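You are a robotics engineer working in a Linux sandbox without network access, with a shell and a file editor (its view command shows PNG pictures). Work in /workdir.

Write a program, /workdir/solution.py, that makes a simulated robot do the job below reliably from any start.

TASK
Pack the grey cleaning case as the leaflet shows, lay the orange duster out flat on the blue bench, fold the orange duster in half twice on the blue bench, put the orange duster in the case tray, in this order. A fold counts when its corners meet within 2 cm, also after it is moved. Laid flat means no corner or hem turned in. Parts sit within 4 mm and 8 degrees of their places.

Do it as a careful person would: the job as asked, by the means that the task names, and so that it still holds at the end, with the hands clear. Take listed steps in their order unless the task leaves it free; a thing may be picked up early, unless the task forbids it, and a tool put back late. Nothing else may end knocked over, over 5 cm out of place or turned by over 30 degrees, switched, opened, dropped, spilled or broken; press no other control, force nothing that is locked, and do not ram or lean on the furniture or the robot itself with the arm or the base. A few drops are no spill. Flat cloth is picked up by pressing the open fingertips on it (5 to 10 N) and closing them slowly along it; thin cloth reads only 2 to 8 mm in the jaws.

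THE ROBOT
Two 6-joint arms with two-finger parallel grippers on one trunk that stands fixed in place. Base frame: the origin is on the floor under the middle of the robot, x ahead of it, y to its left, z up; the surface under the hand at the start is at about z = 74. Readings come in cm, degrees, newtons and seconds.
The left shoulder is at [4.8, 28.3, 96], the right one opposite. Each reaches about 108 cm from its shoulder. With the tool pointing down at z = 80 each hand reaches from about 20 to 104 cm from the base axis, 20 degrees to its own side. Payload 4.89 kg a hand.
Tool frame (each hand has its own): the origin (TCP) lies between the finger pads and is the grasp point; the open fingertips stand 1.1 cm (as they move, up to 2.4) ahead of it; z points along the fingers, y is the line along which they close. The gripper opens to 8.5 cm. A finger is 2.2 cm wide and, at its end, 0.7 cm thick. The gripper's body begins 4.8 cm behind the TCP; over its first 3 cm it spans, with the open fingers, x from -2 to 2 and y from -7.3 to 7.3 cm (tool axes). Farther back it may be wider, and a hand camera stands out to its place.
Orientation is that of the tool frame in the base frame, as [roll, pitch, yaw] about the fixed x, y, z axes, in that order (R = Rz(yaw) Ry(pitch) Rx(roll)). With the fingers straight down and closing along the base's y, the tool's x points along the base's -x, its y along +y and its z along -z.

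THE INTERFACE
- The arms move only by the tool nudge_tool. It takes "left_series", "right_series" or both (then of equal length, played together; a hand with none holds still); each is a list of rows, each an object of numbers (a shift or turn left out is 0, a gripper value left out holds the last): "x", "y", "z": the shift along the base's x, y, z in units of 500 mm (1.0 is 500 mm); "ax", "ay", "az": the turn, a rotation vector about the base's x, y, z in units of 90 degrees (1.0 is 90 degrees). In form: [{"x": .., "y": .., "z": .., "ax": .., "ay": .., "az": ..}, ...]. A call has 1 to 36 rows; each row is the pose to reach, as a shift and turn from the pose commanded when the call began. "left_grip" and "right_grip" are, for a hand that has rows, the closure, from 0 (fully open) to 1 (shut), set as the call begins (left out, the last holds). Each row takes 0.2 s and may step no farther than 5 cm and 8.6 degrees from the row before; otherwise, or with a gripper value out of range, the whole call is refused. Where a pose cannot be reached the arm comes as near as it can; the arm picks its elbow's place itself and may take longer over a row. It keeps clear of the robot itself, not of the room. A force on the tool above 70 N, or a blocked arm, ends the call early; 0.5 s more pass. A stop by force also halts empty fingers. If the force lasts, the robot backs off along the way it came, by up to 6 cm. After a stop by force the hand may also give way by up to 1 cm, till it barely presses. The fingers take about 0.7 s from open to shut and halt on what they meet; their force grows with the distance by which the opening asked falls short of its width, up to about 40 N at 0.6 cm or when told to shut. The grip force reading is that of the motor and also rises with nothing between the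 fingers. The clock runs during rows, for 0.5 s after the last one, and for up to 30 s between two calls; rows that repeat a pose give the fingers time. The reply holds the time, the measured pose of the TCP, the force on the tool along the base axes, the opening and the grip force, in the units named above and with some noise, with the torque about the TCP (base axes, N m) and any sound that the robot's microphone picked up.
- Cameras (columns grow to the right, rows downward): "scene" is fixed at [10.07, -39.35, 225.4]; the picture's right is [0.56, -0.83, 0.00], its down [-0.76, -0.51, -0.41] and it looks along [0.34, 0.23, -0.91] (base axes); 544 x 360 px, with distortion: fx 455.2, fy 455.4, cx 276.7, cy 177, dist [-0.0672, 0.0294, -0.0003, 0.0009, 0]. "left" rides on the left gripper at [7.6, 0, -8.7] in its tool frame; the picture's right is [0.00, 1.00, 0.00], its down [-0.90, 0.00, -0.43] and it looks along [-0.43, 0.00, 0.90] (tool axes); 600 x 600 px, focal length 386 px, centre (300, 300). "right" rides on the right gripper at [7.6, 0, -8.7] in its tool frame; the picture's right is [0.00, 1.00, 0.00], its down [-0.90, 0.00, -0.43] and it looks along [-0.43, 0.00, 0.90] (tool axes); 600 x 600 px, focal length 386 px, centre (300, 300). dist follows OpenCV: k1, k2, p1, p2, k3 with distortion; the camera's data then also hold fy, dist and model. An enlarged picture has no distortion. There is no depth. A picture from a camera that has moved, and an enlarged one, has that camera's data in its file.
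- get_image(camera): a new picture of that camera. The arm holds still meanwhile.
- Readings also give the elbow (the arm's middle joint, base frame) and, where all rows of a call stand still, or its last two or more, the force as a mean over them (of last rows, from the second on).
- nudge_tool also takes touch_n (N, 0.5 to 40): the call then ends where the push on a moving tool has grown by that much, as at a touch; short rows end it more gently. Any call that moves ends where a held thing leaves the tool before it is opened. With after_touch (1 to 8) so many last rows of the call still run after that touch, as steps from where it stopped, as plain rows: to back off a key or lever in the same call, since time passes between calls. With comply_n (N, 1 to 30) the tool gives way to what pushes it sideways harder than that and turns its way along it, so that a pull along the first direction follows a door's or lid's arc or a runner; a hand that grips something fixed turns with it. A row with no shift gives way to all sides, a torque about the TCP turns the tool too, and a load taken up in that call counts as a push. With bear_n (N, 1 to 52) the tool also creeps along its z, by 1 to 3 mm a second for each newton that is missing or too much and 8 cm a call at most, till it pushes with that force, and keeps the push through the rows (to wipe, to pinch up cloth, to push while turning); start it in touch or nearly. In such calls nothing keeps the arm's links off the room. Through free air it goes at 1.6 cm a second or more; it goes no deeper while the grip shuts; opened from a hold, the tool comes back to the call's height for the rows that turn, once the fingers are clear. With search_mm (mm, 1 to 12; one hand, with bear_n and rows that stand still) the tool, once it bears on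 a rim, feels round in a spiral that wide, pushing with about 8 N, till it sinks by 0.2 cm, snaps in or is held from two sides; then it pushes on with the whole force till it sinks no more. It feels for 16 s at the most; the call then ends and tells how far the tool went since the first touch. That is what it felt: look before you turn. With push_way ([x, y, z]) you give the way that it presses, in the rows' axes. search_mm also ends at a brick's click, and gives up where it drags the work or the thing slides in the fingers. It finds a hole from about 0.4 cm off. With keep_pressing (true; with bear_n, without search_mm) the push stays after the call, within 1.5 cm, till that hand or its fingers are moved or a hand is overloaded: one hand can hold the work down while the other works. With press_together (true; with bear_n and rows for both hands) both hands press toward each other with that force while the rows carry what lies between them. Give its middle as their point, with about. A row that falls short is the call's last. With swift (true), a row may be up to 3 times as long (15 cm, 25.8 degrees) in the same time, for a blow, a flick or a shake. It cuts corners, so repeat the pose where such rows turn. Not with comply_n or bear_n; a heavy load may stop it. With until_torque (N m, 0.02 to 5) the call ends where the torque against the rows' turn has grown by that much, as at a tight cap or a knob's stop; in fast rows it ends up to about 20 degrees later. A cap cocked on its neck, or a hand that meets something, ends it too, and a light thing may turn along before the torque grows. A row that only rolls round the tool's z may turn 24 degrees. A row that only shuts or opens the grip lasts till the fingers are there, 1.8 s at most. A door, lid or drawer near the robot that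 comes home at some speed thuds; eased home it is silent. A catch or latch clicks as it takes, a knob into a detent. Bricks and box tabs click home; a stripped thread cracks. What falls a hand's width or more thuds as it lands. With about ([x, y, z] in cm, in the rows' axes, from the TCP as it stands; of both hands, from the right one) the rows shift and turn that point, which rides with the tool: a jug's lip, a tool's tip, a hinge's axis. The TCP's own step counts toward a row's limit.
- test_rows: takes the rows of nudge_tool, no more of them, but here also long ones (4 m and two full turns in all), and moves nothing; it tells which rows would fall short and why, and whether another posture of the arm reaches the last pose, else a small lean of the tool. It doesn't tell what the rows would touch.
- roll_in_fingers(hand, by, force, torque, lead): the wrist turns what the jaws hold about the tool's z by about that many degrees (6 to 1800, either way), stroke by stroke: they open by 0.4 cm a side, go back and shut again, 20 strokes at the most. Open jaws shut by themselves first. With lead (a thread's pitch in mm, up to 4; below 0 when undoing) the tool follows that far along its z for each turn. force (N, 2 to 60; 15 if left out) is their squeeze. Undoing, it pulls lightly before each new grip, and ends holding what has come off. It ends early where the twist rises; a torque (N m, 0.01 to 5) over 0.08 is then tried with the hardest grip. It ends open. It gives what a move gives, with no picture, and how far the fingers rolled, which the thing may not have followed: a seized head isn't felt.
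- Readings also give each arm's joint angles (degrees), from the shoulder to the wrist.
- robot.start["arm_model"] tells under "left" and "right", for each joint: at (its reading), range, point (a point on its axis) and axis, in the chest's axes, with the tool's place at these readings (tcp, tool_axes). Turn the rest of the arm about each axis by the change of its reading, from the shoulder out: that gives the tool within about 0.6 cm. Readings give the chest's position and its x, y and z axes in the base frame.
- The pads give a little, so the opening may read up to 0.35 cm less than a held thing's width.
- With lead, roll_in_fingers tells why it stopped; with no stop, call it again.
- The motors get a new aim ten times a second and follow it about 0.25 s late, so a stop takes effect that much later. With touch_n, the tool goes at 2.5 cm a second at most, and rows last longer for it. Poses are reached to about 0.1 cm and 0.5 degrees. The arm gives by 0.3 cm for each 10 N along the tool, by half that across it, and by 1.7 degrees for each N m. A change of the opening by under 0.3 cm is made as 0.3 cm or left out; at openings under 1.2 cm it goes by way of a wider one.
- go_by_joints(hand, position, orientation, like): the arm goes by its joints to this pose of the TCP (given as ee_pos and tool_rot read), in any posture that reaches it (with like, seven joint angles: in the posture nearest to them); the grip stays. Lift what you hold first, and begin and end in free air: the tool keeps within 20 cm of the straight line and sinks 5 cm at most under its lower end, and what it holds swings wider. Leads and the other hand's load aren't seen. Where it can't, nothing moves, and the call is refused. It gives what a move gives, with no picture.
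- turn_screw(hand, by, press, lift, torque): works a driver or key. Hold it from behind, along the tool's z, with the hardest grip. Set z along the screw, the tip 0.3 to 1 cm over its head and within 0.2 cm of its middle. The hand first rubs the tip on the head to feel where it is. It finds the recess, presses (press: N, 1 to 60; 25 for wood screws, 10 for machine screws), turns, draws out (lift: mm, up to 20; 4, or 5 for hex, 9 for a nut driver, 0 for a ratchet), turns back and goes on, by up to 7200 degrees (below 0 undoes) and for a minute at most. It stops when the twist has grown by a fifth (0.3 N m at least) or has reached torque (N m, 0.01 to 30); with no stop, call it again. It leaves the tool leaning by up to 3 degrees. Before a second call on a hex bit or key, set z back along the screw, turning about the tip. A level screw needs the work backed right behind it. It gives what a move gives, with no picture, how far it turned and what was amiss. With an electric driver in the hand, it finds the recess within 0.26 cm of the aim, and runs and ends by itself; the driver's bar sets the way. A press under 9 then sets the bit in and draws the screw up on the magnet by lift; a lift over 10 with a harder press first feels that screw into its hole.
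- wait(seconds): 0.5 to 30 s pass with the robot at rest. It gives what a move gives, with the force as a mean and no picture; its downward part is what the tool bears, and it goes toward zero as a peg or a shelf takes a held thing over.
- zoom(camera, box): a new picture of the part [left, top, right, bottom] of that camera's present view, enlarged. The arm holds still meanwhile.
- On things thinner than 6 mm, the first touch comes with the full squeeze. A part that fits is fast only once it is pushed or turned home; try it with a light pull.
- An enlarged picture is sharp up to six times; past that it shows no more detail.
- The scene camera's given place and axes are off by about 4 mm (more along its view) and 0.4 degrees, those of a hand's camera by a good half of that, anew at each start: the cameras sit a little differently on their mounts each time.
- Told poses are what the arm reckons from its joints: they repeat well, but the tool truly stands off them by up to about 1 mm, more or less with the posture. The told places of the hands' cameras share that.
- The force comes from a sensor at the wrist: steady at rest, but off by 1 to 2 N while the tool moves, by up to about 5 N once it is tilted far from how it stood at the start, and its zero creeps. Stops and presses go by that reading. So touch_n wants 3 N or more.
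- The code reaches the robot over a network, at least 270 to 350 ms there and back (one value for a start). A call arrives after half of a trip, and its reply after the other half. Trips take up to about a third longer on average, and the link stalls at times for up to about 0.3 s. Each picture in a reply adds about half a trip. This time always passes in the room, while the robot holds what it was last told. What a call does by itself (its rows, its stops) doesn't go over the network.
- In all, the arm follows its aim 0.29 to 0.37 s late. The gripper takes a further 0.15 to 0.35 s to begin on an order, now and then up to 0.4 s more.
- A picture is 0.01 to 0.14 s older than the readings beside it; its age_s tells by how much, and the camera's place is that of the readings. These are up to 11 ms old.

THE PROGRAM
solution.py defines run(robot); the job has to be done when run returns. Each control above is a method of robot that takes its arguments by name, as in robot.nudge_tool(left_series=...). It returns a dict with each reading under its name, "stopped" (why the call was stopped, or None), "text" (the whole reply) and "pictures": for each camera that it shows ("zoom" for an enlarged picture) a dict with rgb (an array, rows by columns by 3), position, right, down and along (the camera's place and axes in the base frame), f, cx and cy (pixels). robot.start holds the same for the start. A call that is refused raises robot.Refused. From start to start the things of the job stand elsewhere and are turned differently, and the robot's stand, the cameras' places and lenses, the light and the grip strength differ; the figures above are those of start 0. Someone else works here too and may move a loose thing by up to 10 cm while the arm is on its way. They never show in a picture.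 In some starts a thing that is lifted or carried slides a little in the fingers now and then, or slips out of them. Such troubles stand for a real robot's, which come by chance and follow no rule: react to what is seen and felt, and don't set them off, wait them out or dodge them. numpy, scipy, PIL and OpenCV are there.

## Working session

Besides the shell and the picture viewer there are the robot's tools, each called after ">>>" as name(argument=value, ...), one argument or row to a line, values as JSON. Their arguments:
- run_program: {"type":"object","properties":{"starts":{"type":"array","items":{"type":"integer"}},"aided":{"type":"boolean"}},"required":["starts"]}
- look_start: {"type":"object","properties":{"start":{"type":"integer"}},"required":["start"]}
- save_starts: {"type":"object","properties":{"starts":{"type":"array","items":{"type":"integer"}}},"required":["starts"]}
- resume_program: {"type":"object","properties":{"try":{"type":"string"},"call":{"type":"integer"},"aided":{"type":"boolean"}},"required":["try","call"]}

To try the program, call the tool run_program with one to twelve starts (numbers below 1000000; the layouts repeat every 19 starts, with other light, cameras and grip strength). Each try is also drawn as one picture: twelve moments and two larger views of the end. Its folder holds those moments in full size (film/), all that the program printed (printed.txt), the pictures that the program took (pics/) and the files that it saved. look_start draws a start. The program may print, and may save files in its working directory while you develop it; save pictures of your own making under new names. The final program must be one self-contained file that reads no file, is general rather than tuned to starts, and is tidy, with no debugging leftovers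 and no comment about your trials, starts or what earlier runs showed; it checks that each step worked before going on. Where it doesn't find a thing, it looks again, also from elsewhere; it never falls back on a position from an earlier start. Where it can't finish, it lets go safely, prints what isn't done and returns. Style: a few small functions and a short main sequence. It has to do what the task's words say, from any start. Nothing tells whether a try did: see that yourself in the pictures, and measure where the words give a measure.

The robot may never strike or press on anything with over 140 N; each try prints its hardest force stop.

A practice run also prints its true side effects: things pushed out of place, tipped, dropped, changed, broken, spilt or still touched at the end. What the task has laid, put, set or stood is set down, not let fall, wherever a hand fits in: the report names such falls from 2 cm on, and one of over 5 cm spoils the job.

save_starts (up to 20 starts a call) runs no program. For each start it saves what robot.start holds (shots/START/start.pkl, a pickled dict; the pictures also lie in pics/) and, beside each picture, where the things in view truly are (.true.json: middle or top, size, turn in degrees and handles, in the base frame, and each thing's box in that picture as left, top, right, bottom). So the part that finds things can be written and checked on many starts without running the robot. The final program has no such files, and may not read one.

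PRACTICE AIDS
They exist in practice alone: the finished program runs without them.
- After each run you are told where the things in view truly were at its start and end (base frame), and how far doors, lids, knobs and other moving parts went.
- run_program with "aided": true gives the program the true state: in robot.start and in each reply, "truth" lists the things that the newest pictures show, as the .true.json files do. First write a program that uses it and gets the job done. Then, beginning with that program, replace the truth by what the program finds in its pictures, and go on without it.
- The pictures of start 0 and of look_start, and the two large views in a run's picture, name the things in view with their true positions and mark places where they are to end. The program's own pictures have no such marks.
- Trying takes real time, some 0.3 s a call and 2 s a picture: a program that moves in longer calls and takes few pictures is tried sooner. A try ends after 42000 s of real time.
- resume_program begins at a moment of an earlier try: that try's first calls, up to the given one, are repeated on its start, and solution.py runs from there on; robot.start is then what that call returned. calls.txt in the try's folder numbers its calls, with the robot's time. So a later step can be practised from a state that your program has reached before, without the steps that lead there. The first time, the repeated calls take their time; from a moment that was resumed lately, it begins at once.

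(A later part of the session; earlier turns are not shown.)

```bash
cd /workdir/dev; cat p3_cloth.py
```

```text
# ---------------------------------------------------------------- seeing the duster

DUSTER_SIDE = 29.1
# outline: points 0.25 cm apart; frame: the smallest rectangle around it; corners: its points nearest the frame's. All anticlockwise.
Duster = namedtuple("Duster", "outline centre area frame corners")
# A corner of the outline, the direction into the cloth from it, and its angle.
Tip = namedtuple("Tip", "point inward angle index")
# Where the duster is worked on: the middle of the clear bench that both hands reach, and the bench's edge before it.
Site = namedtuple("Site", "case middle edge")


def trace(view, z):
    """The duster as it shows on the level z, and whether all of it is in view; None if it does not show."""
    vivid = (view.colours == ORANGE) & (view.warm + 3 * view.green > 1.05)
    mask = largest(cv2.morphologyEx(vivid.astype(np.uint8), cv2.MORPH_OPEN, np.ones((3, 3))))
    if mask.sum() < 1500:
        return None, False
    contour = max(cv2.findContours(mask.astype(np.uint8), cv2.RETR_EXTERNAL, cv2.CHAIN_APPROX_NONE)[0], key=len)
    points = gaussian_filter1d(view.on_level(contour[:, 0], z), 1.0, axis=0, mode="wrap")
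    area = cv2.contourArea(points[:, :2].astype(np.float32), oriented=True)
    points = points[::int(np.sign(area))]
    along = np.cumsum(norm(points - np.roll(points, 1, axis=0)))
    outline = np.stack([np.interp(np.arange(0, along[-1], 0.25), along, column) for column in points.T], axis=1)
    middle_xy, size, yaw = cv2.minAreaRect(outline[:, :2].astype(np.float32))
    frame = at(middle_xy, z) + turn("z", yaw).apply(np.array([[1, 1, 0], [-1, 1, 0], [-1, -1, 0], [1, -1, 0]]) * at(size, 0) / 2)
    corners = np.array([outline[np.argmax(outline @ heading(yaw + 45 + 90 * k))] for k in range(4)])
    hidden = np.pad(view.colours == UNSEEN, 1, constant_values=True).astype(np.uint8)
    whole = not (cv2.dilate(hidden, np.ones((7, 7)))[1:-1, 1:-1] & mask).any()
    return Duster(outline, at(middle_xy, z), abs(area), frame, corners), whole


def look_down(rig, case, spot, height):
    """A picture of the bench around the spot, taken by the right hand if it reaches."""
    poses = {hand: (at(spot + [-0.11 * height, 0.1 * height * SIDE[hand], 0], BENCH_Z + height), tool()) for hand in HANDS}
    hand = "right" if reaches("right", *poses["right"]) else "left"
    rig.move({hand: [poses[hand]], OTHER[hand]: [parked(OTHER[hand], case)]}, gaps=dict.fromkeys(HANDS, OPEN), settle=1)
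    return rig.look(hand)


def find_site(rig, case):
    """Measure the bench's front edge beside the case."""
    withdraw(rig)
    y = max(case[1] + 47, 10)
    plan = Plan((10, y - 25), (80, y + 15), 0.1)
    for back in (3, 13):
        colours = plan.colours([look_down(rig, case, at([case[0] - back, y - 8], BENCH_Z), 47)], BENCH_Z)[0]
        first = int(np.median(np.argmax(plan.opened(colours == BENCH, 1.5), axis=0)))
        if first > 10 and np.mean(colours[first - 10] != UNSEEN) > 0.5:
            edge = at([plan.cells[first, 0, 0], y], BENCH_Z)
            log("edge", edge)
            return Site(case, edge + [18.5, 0, 0], edge)
    raise Failed("the bench's edge is not in sight")


def see_duster(rig, case, spot, height=47, level=BENCH_Z):
    """Look for the duster at the spot, then all over the bench."""
    withdraw(rig)
    for spot in [spot] + [at(case[:2] + offset, BENCH_Z) for offset in ((0, 45), (10, 70), (-3, 5), (20, 40))]:
        for _ in range(3):
            duster, whole = trace(look_down(rig, case, spot, height), level + 0.2)
            if duster is None or whole:
                break
            spot, height = duster.centre, 47
        if duster and duster.outline[:, 0].max() > case[0] - 16:
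            log("duster", round(duster.area), "sides", np.round(sides(duster), 1), np.round(norm(duster.corners[:2] - duster.corners[2:]), 1), brief_truth())
            return duster
    raise Failed("the duster is not in sight on the bench")


def sides(duster):
    return norm(np.roll(duster.corners, -1, axis=0) - duster.corners)


def tips(duster):
    """The outline's corners."""
    ahead, behind = (np.roll(duster.outline, shift, axis=0) - duster.outline for shift in (-14, 14))
    angles = np.degrees(np.arctan2(np.cross(ahead, behind)[:, 2], np.sum(ahead * behind, axis=1))) % 360
    sharpest = (angles == -maximum_filter(-angles, 21, mode="wrap")) & (angles < 140)
    return [Tip(duster.outline[i], unit(ahead[i] + behind[i]), angles[i], i) for i in np.flatnonzero(sharpest)]


def frame_sides(duster):
    return norm(duster.frame - np.roll(duster.frame, 1, axis=0))


def lacks(duster):
    """How far the outline stays from each of the frame's corners."""
    return np.array([norm(duster.outline - corner).min() for corner in duster.frame])


def share(duster):
    """How much of the duster's area shows."""
    return duster.area / DUSTER_SIDE ** 2


def lies_flat(duster, lack):
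    """Whether the outline is the whole square, but for this much at a corner."""
    return frame_sides(duster).min() > DUSTER_SIDE - 0.9 and share(duster) > 0.93 and lacks(duster).max() < lack


# ---------------------------------------------------------------- handling the duster

PINCH_GAP = 4.0
PINCH_FORCE = 8.0
SLIDING_FORCE = 5.0
DICE = np.random.default_rng(1)


def tips_at(hand, point, rotation, gap=0.0):
    """The tool pose that has the fingertips at the point, leaning outward if that is needed to reach it."""
    axis = unit(np.cross(point - [6, 42 * SIDE[hand], 0], UP))
    for lean in range(0, 41, 5):
        leaning = Rotation.from_rotvec(lean * axis, degrees=True) * rotation
        position = point - leaning.apply([0, 0, tip_length(gap)])
        if reaches(hand, position, leaning):
            return position, leaning
    return point - rotation.apply([0, 0, tip_length(gap)]), rotation


def closing_along(direction, prefer):
    """The yaw, nearest the preferred one, at which the fingers close along this direction."""
    return prefer + wrap(bearing(direction) - 90 - prefer, 180)


def fingertips(rig, hand):
    return rig.position(hand) + rig.rotation(hand).apply([0, 0, tip_length(rig.gap(hand))])


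def holds_cloth(rig, hand):
    return 0.04 < rig.gap(hand) < 3


def press(rig, hands, force):
    """Bear down with the fingertips, from just above the cloth, until each hand feels most of this force."""
    free = {hand: min(rig.state[f"{hand}_force"][2], 2) for hand in hands}
    for _ in range(6):
        rig.play({hand: [rig.pose(hand)] * 4 for hand in hands}, bear_n=force)
        if all(rig.state[f"{hand}_force"][2] - free[hand] > force - 2.8 for hand in hands):
            return


def clamp(rig, hands):
    """Fingers that have halted on soft cloth without squeezing it are shut once more."""
    weak = [hand for hand in hands if rig.state[f"{hand}_gripper_force"] < 15]
    if weak:
        rig.grip({hand: rig.gap(hand) + 0.35 for hand in weak})
        rig.grip(dict.fromkeys(weak, 0))
    return weak


def reach_down(rig, case, grips, gap):
    """Bring each hand's fingertips to just above its (spot, rotation); returns their poses there."""
    centre = np.mean([spot for spot, _ in grips.values()], axis=0)
    routes = {hand: [tips_at(hand, spot + 16 * UP + 5 * unit(spot - centre), rotation, gap),
                     *(tips_at(hand, spot + height * UP, rotation, gap) for height in (8, 1))]
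              for hand, (spot, rotation) in grips.items()}
    if rig.move({hand: routes.get(hand, [parked(hand, case)] * 3) for hand in HANDS}, gaps=dict.fromkeys(grips, gap), settle=1):
        raise Failed("the hands do not get to the duster")
    return {hand: route[-1] for hand, route in routes.items()}


def pinch(rig, case, grips, gap=PINCH_GAP, layers=1):
    """Press each hand's open fingertips on the cloth at its (spot, rotation) and close them on a ridge of it."""
    above = reach_down(rig, case, grips, gap)
    empty = list(grips)
    for wider in (1, 1.5, None):
        press(rig, empty, PINCH_FORCE)
        rig.grip(dict.fromkeys(empty, 0), rows=3, bear_n=PINCH_FORCE)
        weak = clamp(rig, empty)
        log("pinched", {h: (np.round(grips[h][0][:2], 1).tolist(), rig.gap(h), rig.state[h + "_gripper_force"], h in weak) for h in empty})
        empty = [hand for hand in empty if rig.gap(hand) < 0.135 * layers]
        if not empty:
            return
        if wider:
            rig.move({hand: [above[hand]] for hand in empty}, gaps=dict.fromkeys(empty, gap + wider), settle=4)
    raise Failed("the fingers did not pick up the duster")


def carry_cloth(rig, routes, **options):
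    """Take the fingertips through these (point, rotation), and check that they still hold the cloth."""
    stopped = rig.move({hand: [tips_at(hand, *step) for step in route] for hand, route in routes.items()}, **options)
    if not all(holds_cloth(rig, hand) for hand in routes) or stopped and "touch_n" not in options:
        raise Failed("the duster slipped out of the fingers")


def tilted(rotation, toward, degrees):
    """The tool's rotation with its fingers swung toward this level direction."""
    return Rotation.from_rotvec(degrees * np.cross(toward, UP), degrees=True) * rotation


class Hem:
    """An edge of the duster that both hands have just pinched; `line` is the bearing from the right hand to the left."""

    def __init__(self, rig):
        left, right = (fingertips(rig, hand) for hand in HANDS)
        self.rig, self.middle, self.width, self.line = rig, (left + right) / 2, norm(left - right), bearing(left - right)
        self.line = 90 + wrap(self.line - 90)
        self.rotations = {hand: turn("z", -self.line) * rig.rotation(hand) for hand in HANDS}

    def carry(self, points, lines=None, tilts=0, **options):
        """Take the edge's middle through these points; `tilts` point the fingers toward the robot."""
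        steps = list(zip(points, *(np.broadcast_to(values, len(points)) for values in (self.line if lines is None else lines, tilts))))
        carry_cloth(self.rig, {hand: [(point + SIDE[hand] * self.width / 2 * heading(line),
                                       tilted(turn("z", line) * rotation, heading(line + 90), tilt)) for point, line, tilt in steps]
                               for hand, rotation in self.rotations.items()}, **options)
        self.middle, self.line = steps[-1][:2]

    def lift(self, top):
        """Lift the edge to this point, turning it square to the robot on the way."""
        shares = np.linspace(0.2, 1, 5)
        self.carry(self.middle + np.outer(shares, top - self.middle) + np.outer(1 - shares, 6 * UP),
                   np.linspace(self.line, 90, len(shares)))

    def draw_taut(self):
        """Part the hands until the edge pulls at them, and leave it a little slack from then on."""
        self.width = DUSTER_SIDE - 1
        self.carry([self.middle], touch_n=3)
        self.width = norm(fingertips(self.rig, "left") - fingertips(self.rig, "right")) - 0.4
        log("taut", round(self.width + 0.4, 1), [(self.rig.gap(h), self.rig.state[h + "_force"][1]) for h in HANDS], corner_span())


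def let_go(rig, hands, gap=PINCH_GAP):
    rig.grip(dict.fromkeys(hands, gap), rows=2)
    rig.move({hand: [(rig.position(hand) + 10 * UP, rig.rotation(hand))] for hand in hands})


def put_cloth_down(rig, site):
    """After a failed step: bring what the hands still hold over the bench, lower it and let go."""
    holding = [hand for hand in HANDS if holds_cloth(rig, hand)]
    if any(rig.position(hand)[2] > BENCH_Z + 4 for hand in holding):
        start = np.mean([fingertips(rig, hand) for hand in holding], axis=0)
        route = (at(start, max(start[2], BENCH_Z + 18)), site.middle + [8, 0, 18], site.middle + [8, 0, 2])
        rig.move({hand: [(rig.position(hand) + point - start, rig.rotation(hand)) for point in route] if hand in holding
                  else [(rig.position(hand) + [0, 8 * SIDE[hand], 20], rig.rotation(hand)), *[parked(hand, site.case)] * 2]
                  for hand in HANDS})
    rig.grip(dict.fromkeys(HANDS, PINCH_GAP), rows=2)
    withdraw(rig)


def lay_route(end, way, hang, drag, flap):
    """Fingertip points that sweep a cloth hanging this far onto the bench and draw it along the way to the end."""
    steps = ((hang + drag + 3, hang + 2), (hang + drag - 2, hang - 3), (0, flap - 1.2), (0, 0.7))
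    return [end - way * back + UP * height for back, height in steps]


def draw_out(rig, site, duster, whim):
    """Hang the duster from one of its tips and lay it out along the bench; `whim` varies the choice of the tip."""
    options = [(norm(tip.point - duster.centre) - 0.08 * max(tip.angle, 90) + 2 * SIDE[hand] * tip.inward[1]
                + whim * DICE.normal(), hand, tip)
               for tip, hand in product(tips(duster), HANDS) if reaches(hand, tip.point + 6 * UP, tool())
               and (hand == "right" or not over_case(site.case, tip.point))]
    if not options:
        raise Failed("the duster is out of reach")
    _, hand, tip = max(options, key=lambda option: option[0])
    way, spot = heading(-90 * SIDE[hand]), tip.point + 4 * tip.inward
    if over_case(site.case, spot):
        spot = in_case(site.case, [TRAY_MIDDLE - 2, 0, TRAY_FLOOR + 0.5])
    log("draw", whim, hand, np.round(tip.point, 1))
    change = wrap(bearing(way) - bearing(tip.inward), 180)
    yaw = closing_along(tip.inward, -change / 2)
    pinch(rig, site.case, {hand: (spot, tool(yaw))})
    route = lay_route(site.middle + 15 * way, way, 36, 10, 4)
    route = [((spot + duster.centre) / 2 + 22 * UP, tool(yaw))] + [(point, tool(yaw + change)) for point in route]
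    carry_cloth(rig, {hand: route})
    let_go(rig, [hand])


def hem_merit(duster, first, second, held):
    """How much the outline from one tip on to another looks like a whole hem, other than the one last `held`."""
    between = np.roll(duster.outline, -first.index, axis=0)[:(second.index - first.index) % len(duster.outline)]
    chord = second.point - first.point
    bulge = abs(np.cross(unit(chord), between - first.point)[:, 2]).mean()
    span, again = norm(chord) - DUSTER_SIDE, outward(first.point, second.point) @ held
    shortness, sameness = np.interp(share(duster), (0.7, 0.9), (0.5, 2)), np.interp(again, (-1, 0.5, 0.8), (-1.5, 0.7, 5))
    return -max(-shortness * span, 3 * (span - 0.8)) - bulge - sameness - 0.08 * (abs(first.angle - 90) + abs(second.angle - 90))


def likeliest_hem(duster, held, whim):
    """The two tips, anticlockwise, that most look like the ends of a hem; or None."""
    options = [(hem_merit(duster, first, second, held) + whim * DICE.normal(), first.point, second.point)
               for first, second in permutations(tips(duster), 2) if norm(first.point - second.point) > 19]
    merit, *ends = max(options, key=lambda option: option[0], default=[-99])
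    log("hem", round(merit, 1), whim, np.round(ends, 1).tolist())
    return ends if merit > -6 - 10 * share(duster) else None


def outward(first, second):
    """The direction out of the cloth from its edge between two points, taken anticlockwise."""
    return unit(np.cross(second - first, UP))


def facing_grips(left, right, inset, lean=0):
    """Pinches for both hands on the line between two points, closing across it; the cameras face out if they can."""
    grips = {}
    for hand, end, other in (("left", left, right), ("right", right, left)):
        spot, yaw = end + inset * unit(other - end), bearing(other - end)
        usable = reaches(hand, *tips_at(hand, spot, tool(yaw, lean)))
        grips[hand] = spot, tool(yaw, lean) if usable else tool(yaw + 180, -lean)
    return grips


def spread(rig, site, duster, ends, way):
    """Hang the duster from a hem, draw it taut and lay it out this way.

    Laid toward the robot and past the bench's edge, the held flap falls open when it is let go.
    """
    flap, past_edge = 6.2 if share(duster) > 0.6 else 4.0, share(duster) > 0.7 and way[0] < 0
    left, right = (end - flap * outward(*ends) for end in ends[::-int(np.sign(way[0]))])
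    pinch(rig, site.case, facing_grips(left, right, 2.3))
    hem = Hem(rig)
    hem.width = min(hem.width, DUSTER_SIDE - 6)
    end = -1.2 if past_edge else 30 if way[0] > 0 else 10
    route = lay_route(site.edge + [end, 0, 0], way, DUSTER_SIDE - 1 - flap, 8 if past_edge else 3, flap)
    hem.lift(route[0])
    hem.draw_taut()
    hem.carry(route[1:], speed=18)
    let_go(rig, HANDS, 5)


def draw_in(rig, site, duster):
    """Press on the far corners and draw the duster back from the bench's edge."""
    corners = duster.corners[np.argsort(-duster.corners[:, 0])[:2]]
    spots = [corner + 4.5 * unit(duster.centre - corner) for corner in corners]
    if abs(spots[0][1] - spots[1][1]) > 14 and spots[1][0] > site.edge[0] + 3:
        spots = dict(zip(HANDS, sorted(spots, key=lambda spot: -spot[1])))
    else:
        spots = {nearer_hand(spots[0]): spots[0]}
    rig.move({hand: [tips_at(hand, spots[hand] + height * UP, tool(-45 * SIDE[hand])) if hand in spots else parked(hand, site.case)
                     for height in (14, 1)] for hand in HANDS}, gaps=dict.fromkeys(spots, 0), settle=1)
    press(rig, spots, 5)
    distance = np.clip(site.edge[0] + DUSTER_SIDE + 4 - corners[1, 0], 4, 14)
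    rig.move({hand: [(rig.position(hand) + [distance, 0, 0], rig.rotation(hand))] for hand in spots}, speed=8, bear_n=5)


def smooth(rig, corners, centre, level):
    """Stroke each hand's corner outward and press it flat."""
    for steps, speed in ((((4, 9), (6.3, 2)), 22), (((6.3, 0.8), (4, 0.5), (0.9, 0.5)), 6)):
        rig.move({hand: [tips_at(hand, at(corner + inset * unit(centre - corner), level + height), tool()) for inset, height in steps]
                  for hand, corner in corners.items()}, speed=speed, gaps=dict.fromkeys(corners, 0))
    press(rig, corners, 5)
    rig.move({hand: [(rig.position(hand) + 8 * UP, rig.rotation(hand))] for hand in corners})


def corner_pairs(duster):
    """The near and the far pair of the frame's corners, each from left to right."""
    left, right = (half[np.argsort(half[:, 0])] for half in np.split(duster.frame[np.argsort(-duster.frame[:, 1])], 2))
    return np.stack([left, right], axis=1)


def lay_flat(rig, site, spot):
    """Spread the duster until it lies flat; returns it. Steps that gain nothing make the next choice more varied."""
    held, best, idle, draws, smoothed = np.zeros(3), 0, 0, 0, False
    for _ in range(OPT["steps"]):
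        if _time.time() - _LOG["t0"] > OPT["real"]: break
        duster, spot = see_duster(rig, site.case, spot), site.middle
        if share(duster) > 0.88: log("SQ", smoothed, round(share(duster), 3), frame_sides(duster)[:2].round(1), lacks(duster).round(1), duster.frame[:, :2].round(1).tolist(), corners_all())
        if smoothed and lies_flat(duster, 1.25):
            return duster
        smoothed = not smoothed and lies_flat(duster, 3.2)
        try:
            if duster.outline[:, 0].min() < site.edge[0] + 0.3:
                smoothed = False
                draw_in(rig, site, duster)
            elif smoothed:
                log("smooth")
                for pair in corner_pairs(duster):
                    smooth(rig, dict(zip(HANDS, pair)), duster.centre, BENCH_Z + 0.15)
            else:
                best, idle = (share(duster), 0) if share(duster) > best + 0.04 else (best, idle + 1)
                patience = np.interp(share(duster), (0.33, 0.34, 0.8), (-1, 2, 6))
                if idle <= patience and (ends := likeliest_hem(duster, held, 0.7 * idle)):
                    held, way = outward(*ends), heading(0 if outward(*ends)[0] > 0 else 180)
                    spread(rig, site, duster, ends, way)
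                    held = way
                else:
                    held, best, draws = np.zeros(3), 0, draws + 1
                    draw_out(rig, site, duster, 3 * (draws > 2))
        except Failed as failure:
            log("FAILED:", failure)
            put_cloth_down(rig, site)
    raise Failed("the duster does not lie flat")
```

```bash
cd /workdir/dev; cat p4_fold.py; cat devlog.py; cat cyc.py x2.py v.py
```

```text
# ---------------------------------------------------------------- folding

OPT = dict(steps=60, real=3900, oh2=3.0, last=(0.9, 4))
# The frames of the duster folded once and twice.
STRIP, SQUARE = (14.7, 29.9), (14.9, 15.1)


def is_folded(duster, size):
    """Whether the outline is a full rectangle of this size, as it is when the corners meet."""
    return abs(np.sort(frame_sides(duster)[:2]) - size).max() < 0.8 and lacks(duster).max() < 1.6


def side_middles(duster, toward):
    """The middles of the side that lies farthest this way and of the opposite one."""
    middles = (duster.corners + np.roll(duster.corners, -1, axis=0)) / 2
    return np.roll(middles, -np.argmax(middles @ toward), axis=0)[::2]


def fold_once(rig, site, duster):
    """Lift the duster by its middle line and lay its hanging halves back over the bench's edge."""
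    pinch(rig, site.case, facing_grips(*side_middles(duster, heading(90)), 1.8))
    hem, edge, hang = Hem(rig), at([site.edge[0], site.case[1] + 40], BENCH_Z), (DUSTER_SIDE - PINCH_GAP) / 2
    hem.carry([at(hem.middle, BENCH_Z + 16)], speed=14)
    hem.draw_taut()
    hem.carry([edge + [-3, 0, 16], edge + [-3, 0, hang - 2.2]], 90, settle=2)
    log("hang", [rig.gap(h) for h in HANDS], corners_all())
    arc = [edge + (hang - 2.2) * turn("y", -angle).apply(heading(0)) for angle in (80, 55, 35, 18)]
    hem.carry(arc + [edge + [hang + 1.5, 0, 1]], tilts=[10, 22, 33, 40, 40], speed=10, settle=1)
    rig.grip(dict.fromkeys(HANDS, 2.5), rows=2)
    return see_duster(rig, site.case, edge + [9, 0, 0], 38)


def turn_strip(rig, site, duster):
    """Press on the duster and turn it lengthwise, with one end out over the bench's edge."""
    for _ in range(3):
        left, right = side_middles(duster, heading(45))
        aside = 4 * unit(np.cross(UP, left - right))
        reach_down(rig, site.case, facing_grips(left + aside, right - aside, 5.5), 2.5)
        press(rig, HANDS, SLIDING_FORCE)
        hem = Hem(rig)
        end = at([site.edge[0] + norm(left - right) / 2 - 2.1, max(site.case[1] + 36, 0)], hem.middle[2])
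        lines = hem.line - bearing(left - right) * np.array([0, 0.25, 0.5, 0.75, 1, 1])
        hem.carry([end + [4.5, 0, 0]] * 5 + [end], lines, speed=8, bear_n=SLIDING_FORCE)
        duster = see_duster(rig, site.case, end, 38)
        beyond = site.edge[0] - corner_pairs(duster)[0, :, 0]
        log("beyond", beyond.round(1))
        if abs(beyond - 2.2).max() < 1:
            return duster
    raise Failed("the duster's end is not over the bench's edge")


def take_overhang(rig, site, grips, inward, advance):
    """Take what overhangs the bench's edge by its faces, lifting it with the lower finger; returns the fingers' tilt.

    Each hand's grip is (a point of the overhang, the upright tool's rotation).
    """
    tilt = 15 + 0.55 * site.edge[0]
    closing = turn("z", bearing(inward)).apply(turn("y", -tilt).apply(heading(0)))

    def move(steps, gap, **options):
        routes = {hand: [parked(hand, site.case)] * len(steps) for hand in HANDS}
        for hand, (point, upright) in grips.items():
            rotation = tilted(upright, inward, tilt)
            rim = at(point, BENCH_Z) + (site.edge[0] - point[0]) * inward
            position = rim + gap / 2 * closing - rotation.apply([0, 0, tip_length(gap)])
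            routes[hand] = [(position - back * inward + height * UP, rotation) for back, height in steps]
        if rig.move(routes, **options):
            raise Failed("the hands do not get to the duster's edge")

    low = 1.1 - OPEN * closing[2]
    move([(1, 14), (4, 4), (3.6, 0), (2, low)], OPEN, settle=1)
    lift = [(0.6, low), (0.6, -2.2), (0.85, -0.6), (0.4, 0.4)] + [(-0.1, 0.8), (-0.7, 0.9)] * advance
    move(lift, OPEN, speed=4)
    for gap in np.linspace(OPEN, 0, 8)[1:]:
        move(lift[-1:], gap, gaps=dict.fromkeys(grips, gap))
    clamp(rig, grips)
    log("clamped", [(rig.gap(hand), rig.state[hand + "_gripper_force"]) for hand in grips], corners_all())
    return tilt


def fold_again(rig, site, duster):
    """Take the overhanging end near its corners and lay it on the other end."""
    near, far = corner_pairs(duster)
    span = np.mean(far - near, axis=0)
    inward = unit(span)
    across = np.cross(UP, inward)
    grips = {hand: (corner - inset * SIDE[hand] * across, tool(bearing(inward) - 90 * SIDE[hand], 13))
             for hand, corner, inset in zip(HANDS, near, (3.2, 1.5))}
    tilt = take_overhang(rig, site, grips, inward, False)
    hem = Hem(rig)
    start = at(hem.middle, BENCH_Z)
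    end = start + span - 2 * ((start - near.mean(axis=0)) @ inward) * inward
    tilt = next((more for more in tilt + np.arange(40, 0, -5) if all(
        reaches(hand, end + 6 * SIDE[hand] * across - rotation.apply([0, 0, tip_length(0)]), rotation)
        for hand in HANDS for rotation in [tilted(rig.rotation(hand), -inward, more)])), tilt)
    log("back", round(tilt), corners_all())
    arch = ((0.1, 4), (0.3, 9.5), (0.5, 12), (OPT["last"][0] - 0.2, 9.5), OPT["last"])
    hem.carry([start + part * (end - start) + height * UP for part, height in arch],
              tilts=tilt * np.array([0.1, 0.3, 0.5, 0.8, 1]), speed=12)
    log("above", corners_all())
    hem.carry([end + 0.9 * UP], tilts=tilt, speed=6, settle=1)
    log("down", np.round(end, 1), np.round(far, 1).tolist())
    rig.grip(dict.fromkeys(HANDS, 2.0), rows=2)
    return see_duster(rig, site.case, end - 6 * inward, 28)


def slide_to_edge(rig, site, duster):
    """Press on the folded duster and turn its loose corners out over the bench's edge."""
    for toward in (45, 180, 180):
        out = duster.frame[np.argmax(duster.frame @ heading(toward))] - duster.centre
        change = wrap(180 - bearing(out))
        yaw = closing_along(out, -change / 2)
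        reach_down(rig, site.case, {"right": (duster.centre, tool(yaw))}, 7)
        press(rig, ["right"], SLIDING_FORCE)
        end = np.array([site.edge[0] + norm(out) - OPT["oh2"], *rig.position("right")[1:]])
        rig.go("right", *((end + [back, 0, 0], tool(yaw + change)) for back in (4, 0)), speed=8, bear_n=SLIDING_FORCE)
        duster = see_duster(rig, site.case, end, 30)
        log("beyond", round(site.edge[0] - duster.frame[:, 0].min(), 1))
        if abs(site.edge[0] - duster.frame[:, 0].min() - OPT["oh2"]) < 0.8:
            return duster
    raise Failed("the duster's corners are not over the bench's edge")


def stow(rig, site, duster):
    """Take the folded duster by its loose corners and lay it along the tray's diagonal."""
    case = locate_case(rig, [])
    log("case now", case, site.case.round(1))
    overhang = duster.outline[duster.outline[:, 0] < site.edge[0]].mean(axis=0)
    tilt = take_overhang(rig, site, {"right": (overhang, tool(90))}, heading(0), True)
    start, way, upright = fingertips(rig, "right"), heading(case[2] + 135), tool(case[2] + 45)
    end = in_case(case, [TRAY_MIDDLE - 5.3, 6.5, TRAY_FLOOR])
    route = [(start + [4, 0, 10], tilted(tool(90), heading(0), tilt / 2)), (start + [11, 0, 23], tool(90)),
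             *((end - back * way + height * UP, upright) for back, height in ((10, 23), (20, 23), (20, 18.5)))]
    carry_cloth(rig, {"right": route}, speed=14, settle=2)
    log("hanging", rig.gap("right"), corners_all())
    descent = ((16.5, 15.5, 12), (11, 12, 21), (5.5, 6.5, 30), (2.5, 2, 30), (0, 1.2, 30))
    route = [(end - back * way + height * UP, tilted(upright, -way, lean)) for back, height, lean in descent]
    carry_cloth(rig, {"right": route}, speed=10, settle=1)
    rig.grip({"right": 2.0}, rows=2)
    duster = see_duster(rig, case, in_case(case, [TRAY_MIDDLE, 0, TRAY_FLOOR]), 28, TRAY_FLOOR)
    if not over_case(case, duster.outline, TRAY_SIZE, TRAY_MIDDLE).all():
        raise Failed("the duster does not lie within the tray")
    return duster

# ---- development only
import time as _time, json as _json
np.set_printoptions(suppress=True, linewidth=200)
_LOG = {"robot": None, "clock": 0, "truth": {}, "t0": _time.time(), "n": 0, "file": None}
def log(*a):
    if _LOG["file"] is None: _LOG["file"] = open("log.txt", "w")
    print(f"[{_LOG['clock']:.0f}s #{_LOG['n']} r{_time.time()-_LOG['t0']:.0f}]", *a, file=_LOG["file"], flush=True)
def truth(name): return _LOG["truth"].get(name)
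class Spy:
    def __init__(s, robot):
        s._r = robot; s.start = robot.start; s.Refused = robot.Refused; s._note(robot.start)
    def _note(s, r):
        _LOG["clock"] = r.get("clock", _LOG["clock"])
        for t in r.get("truth", []): _LOG["truth"][t["name"]] = t
        if r.get("truth"):
            with open("truth.jsonl", "a") as f: f.write(_json.dumps([_LOG["n"], r["truth"]]) + "\n")
        if r.get("stopped") and "as much as was asked" not in r["stopped"]: log("STOP", r["stopped"].split(";")[0][:200])
        if "text" in r and _LOG["n"]:
            with open("texts.txt", "a") as f: f.write(f"#{_LOG['n']} " + r["text"] + "\n")
        return r
    def __getattr__(s, name):
        f = getattr(s._r, name)
        def call(**kw):
            _LOG["n"] += 1
            return s._note(f(**kw))
        return call

def cloth_truth():
    t = truth("orange duster")
    if t:
        c = np.array(t["own_corners"])
        log("  true", c.tolist(), "open", t["lies_open"], "top", t["top_z"], "sides", np.round(norm(c - np.roll(c, 1, 0)), 1), np.round(norm(c[:2] - c[2:]), 1))
        return c

def resumed(robot, mount=None):
    spy = Spy(robot)
    start = dict(robot.start)
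    start["pictures"] = {h: spy.get_image(camera=h)["pictures"][h] for h in HANDS}
    spy.start = start
    rig = Rig(spy)
    if mount is not None: rig.mount["right"] = np.array(mount)
    return rig

def fold_truth(way):
    """true corner mismatches as (along way, across, up)"""
    t = truth("orange duster")
    if not t: return
    c = np.array(t["own_corners"]); R = np.array([way, np.cross(UP, way), UP])
    pairs = [(i, j) for i in range(4) for j in range(i) if norm(c[i] - c[j]) < 8]
    log("  MISS", [(np.round(R @ (c[i] - c[j]) * np.sign(c[i][2] - c[j][2] + 1e-6), 1).tolist(), round(float(norm(c[i] - c[j])), 1)) for i, j in pairs], "top", t["top_z"])

def brief_truth():
    t = truth("orange duster")
    return t and ("open", t["lies_open"], "z", [round(c[2] - 74, 1) for c in t["own_corners"]], round(t["top_z"] - 74, 1))

def corner_span():
    t = truth("orange duster")
    if not t: return
    c = np.array(t["own_corners"]); c = c[np.argsort(-c[:, 2])]
    return round(float(norm(c[0] - c[1])), 1)

def corners_from(point):
    t = truth("orange duster")
    return t and [np.round(c - point, 1).tolist() for c in np.array(t["own_corners"]) if norm(c - point) < 14]

def corners_all():
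    t = truth("orange duster")
    return t and np.round(np.array(t["own_corners"]) - [0, 0, 74], 1).tolist()

def record(rig, stage, duster, cycle, size=None):
    if stage != "flat": rig.look_at("right", duster.corners, 20)
    t = truth("orange duster"); c = np.array(t["own_corners"])
    pairs = [(i, j) for i in range(4) for j in range(i) if norm(c[i] - c[j]) < 9]
    row = dict(cycle=cycle, stage=stage, call=_LOG["n"], opt=dict(OPT), corners=c.tolist(), top=t["top_z"], sides=sides(duster).round(1).tolist(), area=round(duster.area),
               seen=duster.corners[:, :2].round(2).tolist(), miss=round(max([float(norm(c[i] - c[j])) for i, j in pairs] + [0]), 1), pairs=len(pairs))
    with open("cycles.jsonl", "a") as f: f.write(_json.dumps(row) + "\n")
    log("REC", cycle, stage, str(row["miss"]) + ("" if size is None or is_folded(duster, size) else "!"), row["pairs"], corners_all(), frame_sides(duster)[:2].round(1), lacks(duster).round(1))
    return row

STAGES = (("one", fold_once, STRIP), ("turned", turn_strip, STRIP), ("two", fold_again, SQUARE), ("slid", slide_to_edge, SQUARE), ("tray", stow, SQUARE))

def cycles(rig, site, spot, variants):
    for cycle, variant in enumerate(variants):
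        OPT.update(variant); log("VARIANT", variant)
        duster = lay_flat(rig, site, spot)
        record(rig, "flat", duster, cycle)
        try:
            for name, step, size in STAGES:
                duster = step(rig, site, duster)
                row = record(rig, name, duster, cycle, size)
                if row["miss"] > 4: break
        except Failed as failure:
            log("FAILED:", failure)
            put_cloth_down(rig, site)
        spot = duster.centre

def run(robot):
    rig = Rig(Spy(robot))
    try:
        case = pack(rig)
        log("PACKED", case.round(2), rig.mount["right"].round(3).tolist())
        site = find_site(rig, case)
        cycles(rig, site, at(case[:2] + [11, 63], BENCH_Z), V[::1 if int(robot.start["right_ee_pos"][0] * 100) % 2 else -1])
    except Failed as failure:
        print("not done:", failure)
V = [dict(oh2=2.8, last=(0.9, 4)), dict(oh2=3.5, last=(0.97, 4.5))] * 3
```

```bash
cd /workdir/dev; cat p1_see.py
```

```text
# ---------------------------------------------------------------- the parts and the case

# sections: (from, to, radius, colours) up from the foot; mark: its telling colour and that colour's height;
# socket: its place along the row; hole: the socket's half widths; hold: the fingertips' height on it.
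Part = namedtuple("Part", "name sections mark socket hole hold")
CAN, TUBE, JAR, BRUSH, BOTTLE, VIAL = PARTS = (
    Part("contact cleaner can", ((0, 9.1, 2.25, (RED,)), (9.1, 9.55, 2.2, (WHITE,)), (9.55, 12.45, 2.05, (RED,))),
         (RED, 8.0), 9.65, (2.35, 2.35), 7.5),
    Part("swab tube", ((0, 7.6, 1.25, (GREEN,)), (7.6, 8.8, 1.36, (WHITE,))),
         (GREEN, 3.8), 5.05, (1.35, 1.35), 6.2),
    Part("polish jar", ((0, 4.2, 2.0, (YELLOW,)), (4.2, 5.5, 2.08, (DARK, WHITE))),
         (YELLOW, 2.1), 0.7, (2.1, 2.1), 3.5),
    Part("dusting brush", ((0, 8.5, 0.65, (DARK,)), (8.5, 10.05, 0.6, (WHITE, DARK)), (10.05, 12.2, 0.5, (YELLOW,))),
         (YELLOW, 11.1), -3.3, (0.7, 0.9), 7.0),
    Part("spirit bottle", ((0, 5.7, 1.7, (WHITE,)), (5.7, 8.2, 0.9, (BLUE,))),
         (BLUE, 7.3), -6.9, (1.8, 1.8), 3.7),
    Part("dial oil vial", ((0, 5.1, 0.85, (BROWN, DARK, ORANGE)), (5.1, 7.8, 0.63, (DARK,))),
         (BROWN, 4.2), -10.6, (0.94, 0.94), 3.6),
)
CASE_SIZE, TRAY_SIZE = np.array([28.0, 25.0]), np.array([20.0, 24.2])
CASE_TOP, SOCKET_FLOOR, TRAY_FLOOR = BENCH_Z + 3.6, BENCH_Z + 0.55, BENCH_Z + 0.4
SOCKET_ROW, TRAY_MIDDLE = 10.3, -3.6

# Where a part is: the middle of its foot and the direction to its cap.
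Place = namedtuple("Place", "foot axis")


def length(part):
    return part.sections[-1][1]


def radius(part):
    return 0.8 if part is BRUSH else max(section[2] for section in part.sections)


def stands(place):
    return place.axis[2] > 0.7


def middle(part, place):
    return place.foot + place.axis * length(part) / 2


def either_way(part, place):
    """The place, and for a lying part also the same place end for end."""
    return [place] if stands(place) else [place, Place(place.foot + place.axis * length(part), -place.axis)]


def solids(part, place, extra=0.0):
    """The rim points of each of the part's sections."""
    first = unit(np.cross(place.axis, [0.1, 0.2, 0.3]))
    rim = ring(24)[:, :2] @ np.array([first, np.cross(place.axis, first)])
    return [np.concatenate([place.foot + level * place.axis + (size + extra) * rim
                            for level in (low - extra, high + extra)]) for low, high, size, _ in part.sections]


def colour_worth(colours):
    """What each colour counts where a section of these colours should show."""
    worth = np.zeros(GREY + 1)
    worth[[BENCH, GREY]] = -0.4, 0.2 if DARK in colours else -0.6
    worth[list(colours)] = 1
    return worth


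def likeness(view, part, place):
    """How well the picture shows the part there (up to 1), and how much of it is in view."""
    bodies = solids(part, place)
    outline = view.pixels(np.concatenate(bodies))
    halo = max(int(0.35 * view.focal / norm(view.position - place.foot)), 5)
    low = np.maximum(outline.min(axis=0) - halo - 1, 0).astype(int)
    high = np.minimum(outline.max(axis=0) + halo + 2, view.colours.shape[::-1]).astype(int)
    if (high - low < 3).any():
        return 0.0, 0.0
    seen = view.colours[low[1]:high[1], low[0]:high[0]]
    drawn = np.zeros_like(seen)
    level = (view.position - place.foot) @ place.axis
    for index in np.argsort([-abs(level - (section[0] + section[1]) / 2) for section in part.sections]):
        view.fill(drawn, bodies[index], index + 2, low)
    fringe, around = (cv2.dilate(drawn, np.ones((2 * size + 1,) * 2, np.uint8)) > 0 for size in (1, halo))
    drawn[around & ~fringe] = 1
    counts = np.bincount((drawn * 11 + seen).ravel(), minlength=55).reshape(5, 11)[1:len(bodies) + 2]
    counts[:, UNSEEN] = 0
    areas = counts.sum(axis=1) + 1e-6
    right = np.array([row @ colour_worth(section[3]) for row, section in zip(counts[1:], part.sections)])
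    weights = areas[1:] ** 0.5
    alone = counts[0, [BENCH, GREY]].sum() / areas[0]
    score = (right / areas[1:]) @ weights / weights.sum() * (0.15 + 0.85 * alone)
    return score, min(areas[1:].sum() / cv2.contourArea(cv2.convexHull(outline.astype(np.float32))), 1.0)


def joint_likeness(views, part, place):
    scores, shares = np.transpose([likeness(view, part, place) for view in views])
    return scores @ shares / max(shares.sum(), 0.7)


def best_likeness(views, part, place):
    """The joint likeness, allowing each camera to be off by a few millimetres."""
    shifts = [Place(place.foot + [x, y, 0], place.axis) for x, y in product((-0.3, -0.15, 0, 0.15, 0.3), repeat=2)]
    scores, shares = np.transpose([max(likeness(view, part, shifted) for shifted in shifts) for view in views])
    return scores @ shares / max(shares.sum(), 0.7)


def fit_part(views, part, place, halvings, free=False):
    """Move a guessed place over the bench, or `free` in space, till it fits best; returns score and place."""
    centre = middle(part, place)

    def placed(values):
        axis = Rotation.from_rotvec(values[3:], degrees=True).apply(place.axis)
        return Place(centre + values[:3] - axis * length(part) / 2, axis)

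    steps = [0.6, 0.6, 0.6 * free, 8 * free, 8 * free, 0 if stands(place) else 6]
    best, values = climb(lambda trial: joint_likeness(views, part, placed(trial)), np.zeros(6), steps, halvings)
    return best, placed(values)


def guesses(view, part, floor):
    """For each patch of the part's telling colour, a list of standing places and one of lying places."""
    colour, level = part.mark
    blur = 0.3 * radius(part) * view.focal / (view.position[2] - floor)
    patch = cv2.GaussianBlur((view.colours == colour).astype(np.float32), (0, 0), blur) > 0.25
    for pixel in cv2.connectedComponentsWithStats(patch.astype(np.uint8))[3][1:]:
        yield [Place(at(view.on_level(pixel, floor + level + more), floor), UP) for more in (-1.5, 0, 1.5)]
        yield [Place(view.on_level(pixel, floor + radius(part)) - axis * level, axis) for axis in ring(36)]


def find_part(views, part, allowed, free=False):
    """The part's best fit (score, place) in these pictures; `allowed` tells where its middle may be."""
    fits = []
    for view, floor in product(views, (BENCH_Z, CASE_TOP)[:1 + free]):
        groups = [[place for place in group if allowed(middle(part, place))] for group in guesses(view, part, floor)]
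        for group in list(filter(None, groups))[:24]:
            fits.append(fit_part(views, part, max(group, key=lambda place: likeness(view, part, place)[0]), 1))
    places = [fit_part(views, part, place, 3, free)[1]
              for _, rough in sorted(fits, key=lambda fit: -fit[0])[:3] for place in either_way(part, rough)]
    score, place = max(((best_likeness(views, part, place), place) for place in places),
                       key=lambda fit: fit[0], default=(0, None))
    log(f"find {part.name} {score:.2f}", place and np.round([*middle(part, place), *place.axis], 1))
    return score, place


def blank_out(view, part, place):
    """Hide a known part, so that it is not taken for another."""
    for body in solids(part, place, 0.3):
        view.fill(view.colours, body, UNSEEN)


def in_case(case, points):
    """Base-frame places of points given from the case's middle; case is (x, y, yaw)."""
    return turn("z", case[2]).apply(points) + at(case, 0)


def over_case(case, points, size=CASE_SIZE, centre=0.0):
    """Whether the points lie over the case, or over another rectangle of it."""
    local = (np.asarray(points)[..., :2] - case[:2]) @ turn("z", case[2]).as_matrix()[:2, :2]
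    return (abs(local - [centre, 0]) < size / 2).all(axis=-1)


def seat(case, part):
    """The part's place in its socket."""
    return Place(in_case(case, [SOCKET_ROW, part.socket, SOCKET_FLOOR]), UP)


def shows_seated(view, case, part):
    """Whether the part's telling colour shows above its socket."""
    colour, level = part.mark
    level = max(level, CASE_TOP - SOCKET_FLOOR + 0.6)
    size = next(size for _, high, size, _ in part.sections if high > level)
    flank = seat(case, part).foot + level * UP + 0.9 * size * ring(24)
    share = np.mean(view.sample(view.colours, flank + [[[0, 0, -0.3]], [[0, 0, 0]], [[0, 0, 0.3]]]) == colour)
    log(f"seated {part.name} {share:.2f}")
    return share > 0.08


def socket_rims(parts):
    """Points on the sockets' rims, from the case's middle, and their outward directions."""
    points, outward = [], []
    for part in parts:
        if part is BRUSH:
            normals = np.repeat(ring(4), 3, axis=0)
            offsets = normals * [*part.hole, 0] + np.cross(UP, normals) * np.tile([-0.35, 0, 0.35], 4)[:, None]
        else:
            normals = ring(40)
            offsets = normals * part.hole[0]
        points.append(offsets + [SOCKET_ROW, part.socket, CASE_TOP])
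        outward.append(normals)
    return np.concatenate(points), np.concatenate(outward)


def rim_contrast(view, case, parts, width):
    """How much lighter the case is just outside the sockets' rims than just inside."""
    points, outward = socket_rims(parts)
    outer, inner = (view.sample(view.grey, in_case(case, points + sign * width * outward), 1) for sign in (1, -1))
    usable = (view.sample(view.colours, in_case(case, points + width * outward)) != UNSEEN) & (inner > 0)
    return float(np.mean(np.clip((outer - inner) / (outer + 5), -0.3, 0.3) * usable))


def rim_edges(view, case, parts):
    """Pixels at which the sockets' rims show, with the rim points they belong to."""
    points, outward = socket_rims(parts)
    steps = np.arange(-0.25, 0.251, 0.01)
    lines = in_case(case, (points[:, None] + steps[:, None] * outward[:, None]).reshape(-1, 3))
    lines = lines.reshape(len(points), -1, 3)
    grey = view.sample(view.grey, lines, 1)
    rise = (grey[:, 10:] - grey[:, :-10]) / (grey[:, -8:].mean(axis=1, keepdims=True) + 5)
    peak = rise.max(axis=1, keepdims=True)
    weights = np.maximum(rise - 0.7 * peak, 0) + 1e-9
    offsets = weights @ steps[5:-5] / weights.sum(axis=1)
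    good = (peak[:, 0] > 0.09) & (peak[:, 0] < 0.75) & (abs(offsets) < 0.17)
    good &= (view.sample(view.colours, lines) != UNSEEN).all(axis=1)
    return view.pixels(in_case(case, points + offsets[:, None] * outward))[good], points[good], outward[good]


def rim_errors(view, edges, case):
    pixels, points, outward = edges
    seen = view.on_level(pixels, CASE_TOP)
    return np.sum((seen - in_case(case, points)) * turn("z", case[2]).apply(outward), axis=1)


def fit_case(view, guess, parts, span=1.5):
    """The case's place from the rims of these parts' empty sockets, and the rims' contrast."""
    pivot = np.array([SOCKET_ROW, np.mean([part.socket for part in parts]), 0])
    start = in_case(guess, pivot)[:2]

    def placed(values):
        return np.array([*(values[:2] - turn("z", values[2]).apply(pivot)[:2]), values[2]])

    shifts = np.arange(-span, span + 0.01, 0.25)
    grid = [np.array([*start, guess[2]]) + (x, y, 0) for x, y in product(shifts, shifts)]
    values = max(grid, key=lambda trial: rim_contrast(view, placed(trial), parts, 0.2))
    turning = 1.5 if len(parts) > 1 else 0
    for width in (0.2, 0.1):
        _, values = climb(lambda trial: rim_contrast(view, placed(trial), parts, width),
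                          values, [width, width, turning], 2)
    for _ in range(2):
        edges = rim_edges(view, placed(values), parts)
        if len(edges[0]) < 8:
            return guess, 0.0
        values = least_squares(lambda trial: np.append(rim_errors(view, edges, placed(trial)),
                                                       0.03 * (trial[2] - guess[2])),
                               values, loss="soft_l1", f_scale=0.02).x
    return placed(values), rim_contrast(view, placed(values), parts, 0.1)


def calibrate(views, case):
    """The camera's true mounting and the case's place, from the sockets seen from several poses."""
    edges = [rim_edges(view, fit_case(view, case, PARTS)[0], PARTS) for view in views]

    def errors(values):
        for view in views:
            view.remount(values[:6])
        misses = np.concatenate([rim_errors(view, edge, values[6:]) for view, edge in zip(views, edges)])
        return np.append(0.05 * np.arctan(misses / 0.05), 0.25 * values[:6])

    fit = least_squares(errors, [0] * 6 + [*case])
    log("calibration", np.round(fit.x, 3), np.std(fit.fun), np.mean(fit.fun), len(fit.fun))
    return fit.x[:6], fit.x[6:]


class Plan:
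    """A grid of cells on a level plane, to lay pictures out as seen from above."""

    def __init__(self, low=(20, -85), high=(110, 80), cell=0.5):
        self.low, self.cell = np.array(low, float), cell
        self.cells = np.stack(np.meshgrid(*(np.arange(a, b, cell) for a, b in zip(low, high)), indexing="ij"), axis=-1)

    def points(self, z):
        return np.dstack([self.cells, np.full(self.cells.shape[:2], z)])

    def colours(self, views, z):
        return np.array([view.sample(view.colours, self.points(z)) for view in views])

    def value(self, image, points):
        index = np.clip(np.rint((np.asarray(points)[..., :2] - self.low) / self.cell), 0, np.array(image.shape) - 1)
        return image[tuple(np.moveaxis(index.astype(int), -1, 0))]

    def outline(self, points):
        """The cells inside the convex outline of these points."""
        index = np.rint((np.asarray(points)[:, :2] - self.low) / self.cell).astype(np.int32)
        return cv2.fillConvexPoly(np.zeros(self.cells.shape[:2], np.uint8), cv2.convexHull(index[:, ::-1].copy()), 1) > 0

    def opened(self, mask, size):
        """The mask without what is narrower than size."""
        return cv2.morphologyEx(mask.astype(np.uint8), cv2.MORPH_OPEN, np.ones((int(size / self.cell) | 1,) * 2)) > 0

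    def distance(self, mask):
        """How far each cell is from the mask."""
        return distance_transform_edt(~mask) * self.cell if mask.any() else np.full(mask.shape, 99.0)


def largest(mask):
    """The largest connected patch of the mask."""
    count, labels, stats, _ = cv2.connectedComponentsWithStats(mask.astype(np.uint8))
    return labels == 1 + np.argmax(stats[1:, cv2.CC_STAT_AREA]) if count > 1 else mask


def find_case(view):
    """The case's rough place from a picture that shows all of it, or None."""
    plan = Plan(cell=0.4)
    colours = plan.colours([view], CASE_TOP - 1)[0]
    offsets = Plan((-22, -22), (22.2, 22.2), plan.cell).cells
    fits = []
    for yaw in range(-40, 41, 2):
        inside, around = (over_case(np.array([0, 0, yaw]), offsets, CASE_SIZE + extra) for extra in (0.5, 4))
        seen, dark, seen_around, bare = (
            cv2.filter2D(mask.astype(np.float32), -1, zone / zone.sum()) for mask, zone in (
                (colours != UNSEEN, inside), (np.isin(colours, (DARK, GREY)), inside),
                (colours != UNSEEN, around & ~inside), (colours == BENCH, around & ~inside)))
        merit = dark / np.maximum(seen, 0.85) * bare / np.maximum(seen_around, 0.7)
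        fits.append((merit.max(), *plan.cells.reshape(-1, 2)[np.argmax(merit)], yaw))
    log("find case", np.round(max(fits), 2))
    return np.array(max(fits)[1:]) if max(fits)[0] > 0.55 else None


def mark_case(view, case):
    """Tell the case's plain grey from the darker things on it."""
    plain = (view.colours == DARK) & over_case(case, view.ground(CASE_TOP - 1), CASE_SIZE + 1)
    if plain.any():
        view.colours[plain & (view.grey > 0.68 * np.median(view.grey[plain]))] = GREY


class Survey:
    """The bench top, the loose parts on it and the room around them, from pictures taken high up."""

    def __init__(self, views, case, parts):
        self.plan = plan = Plan()
        self.case = case
        bare = (plan.colours(views, BENCH_Z) == BENCH).any(axis=0)
        top = plan.outline(plan.cells[largest(plan.opened(bare, 2.5)) | over_case(case, plan.cells, CASE_SIZE + 6)])
        self.inside = plan.distance(~top) - plan.distance(top)
        self.walls = over_case(case, plan.cells) & ~over_case(case, plan.cells, TRAY_SIZE - 0.6, TRAY_MIDDLE)
        self.places = {part: seat(case, part) for part in PARTS if part not in parts}
        for view in views:
            self.tidy(view, None)
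        for part in parts:
            score, place = find_part(views, part, lambda point: plan.value(self.inside, point) > -1.5)
            if score > 0.43:
                self.places[part] = place
                for view in views:
                    blank_out(view, part, place)
        covered = ~bare & (plan.colours(views, BENCH_Z) != UNSEEN).any(axis=0)
        self.taken = plan.opened(covered & (self.inside > 1) & ~over_case(case, plan.cells, CASE_SIZE + 4), 1.5)

    def tidy(self, view, wanted):
        """Hide in a picture the room beyond the bench, the duster and the known parts but the wanted one."""
        beyond = self.plan.value(self.inside, view.ground(BENCH_Z)) < 0.8
        view.colours[beyond & np.isin(view.colours, (DARK, BROWN, WHITE, ORANGE))] = UNSEEN
        kernel = np.ones((int(view.focal / (view.position[2] - BENCH_Z)) * 2 + 1,) * 2, np.uint8)
        duster = cv2.dilate(cv2.erode((view.colours == ORANGE).astype(np.uint8), kernel), kernel, iterations=2)
        view.colours[(duster > 0) & np.isin(view.colours, (ORANGE, BROWN))] = BENCH
        mark_case(view, self.case)
        for part in self.places.keys() - {wanted}:
            blank_out(view, part, self.places[part])
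        return view

    def footprint(self, part):
        return self.plan.outline(np.concatenate(solids(part, self.places[part])))

    def room(self, part, low=False):
        """How far each cell is from the things other than this part; `low` counts the case's walls too."""
        taken = self.taken | self.walls & low
        for other in self.places.keys() - {part}:
            taken |= self.footprint(other)
        return self.plan.distance(taken)
```

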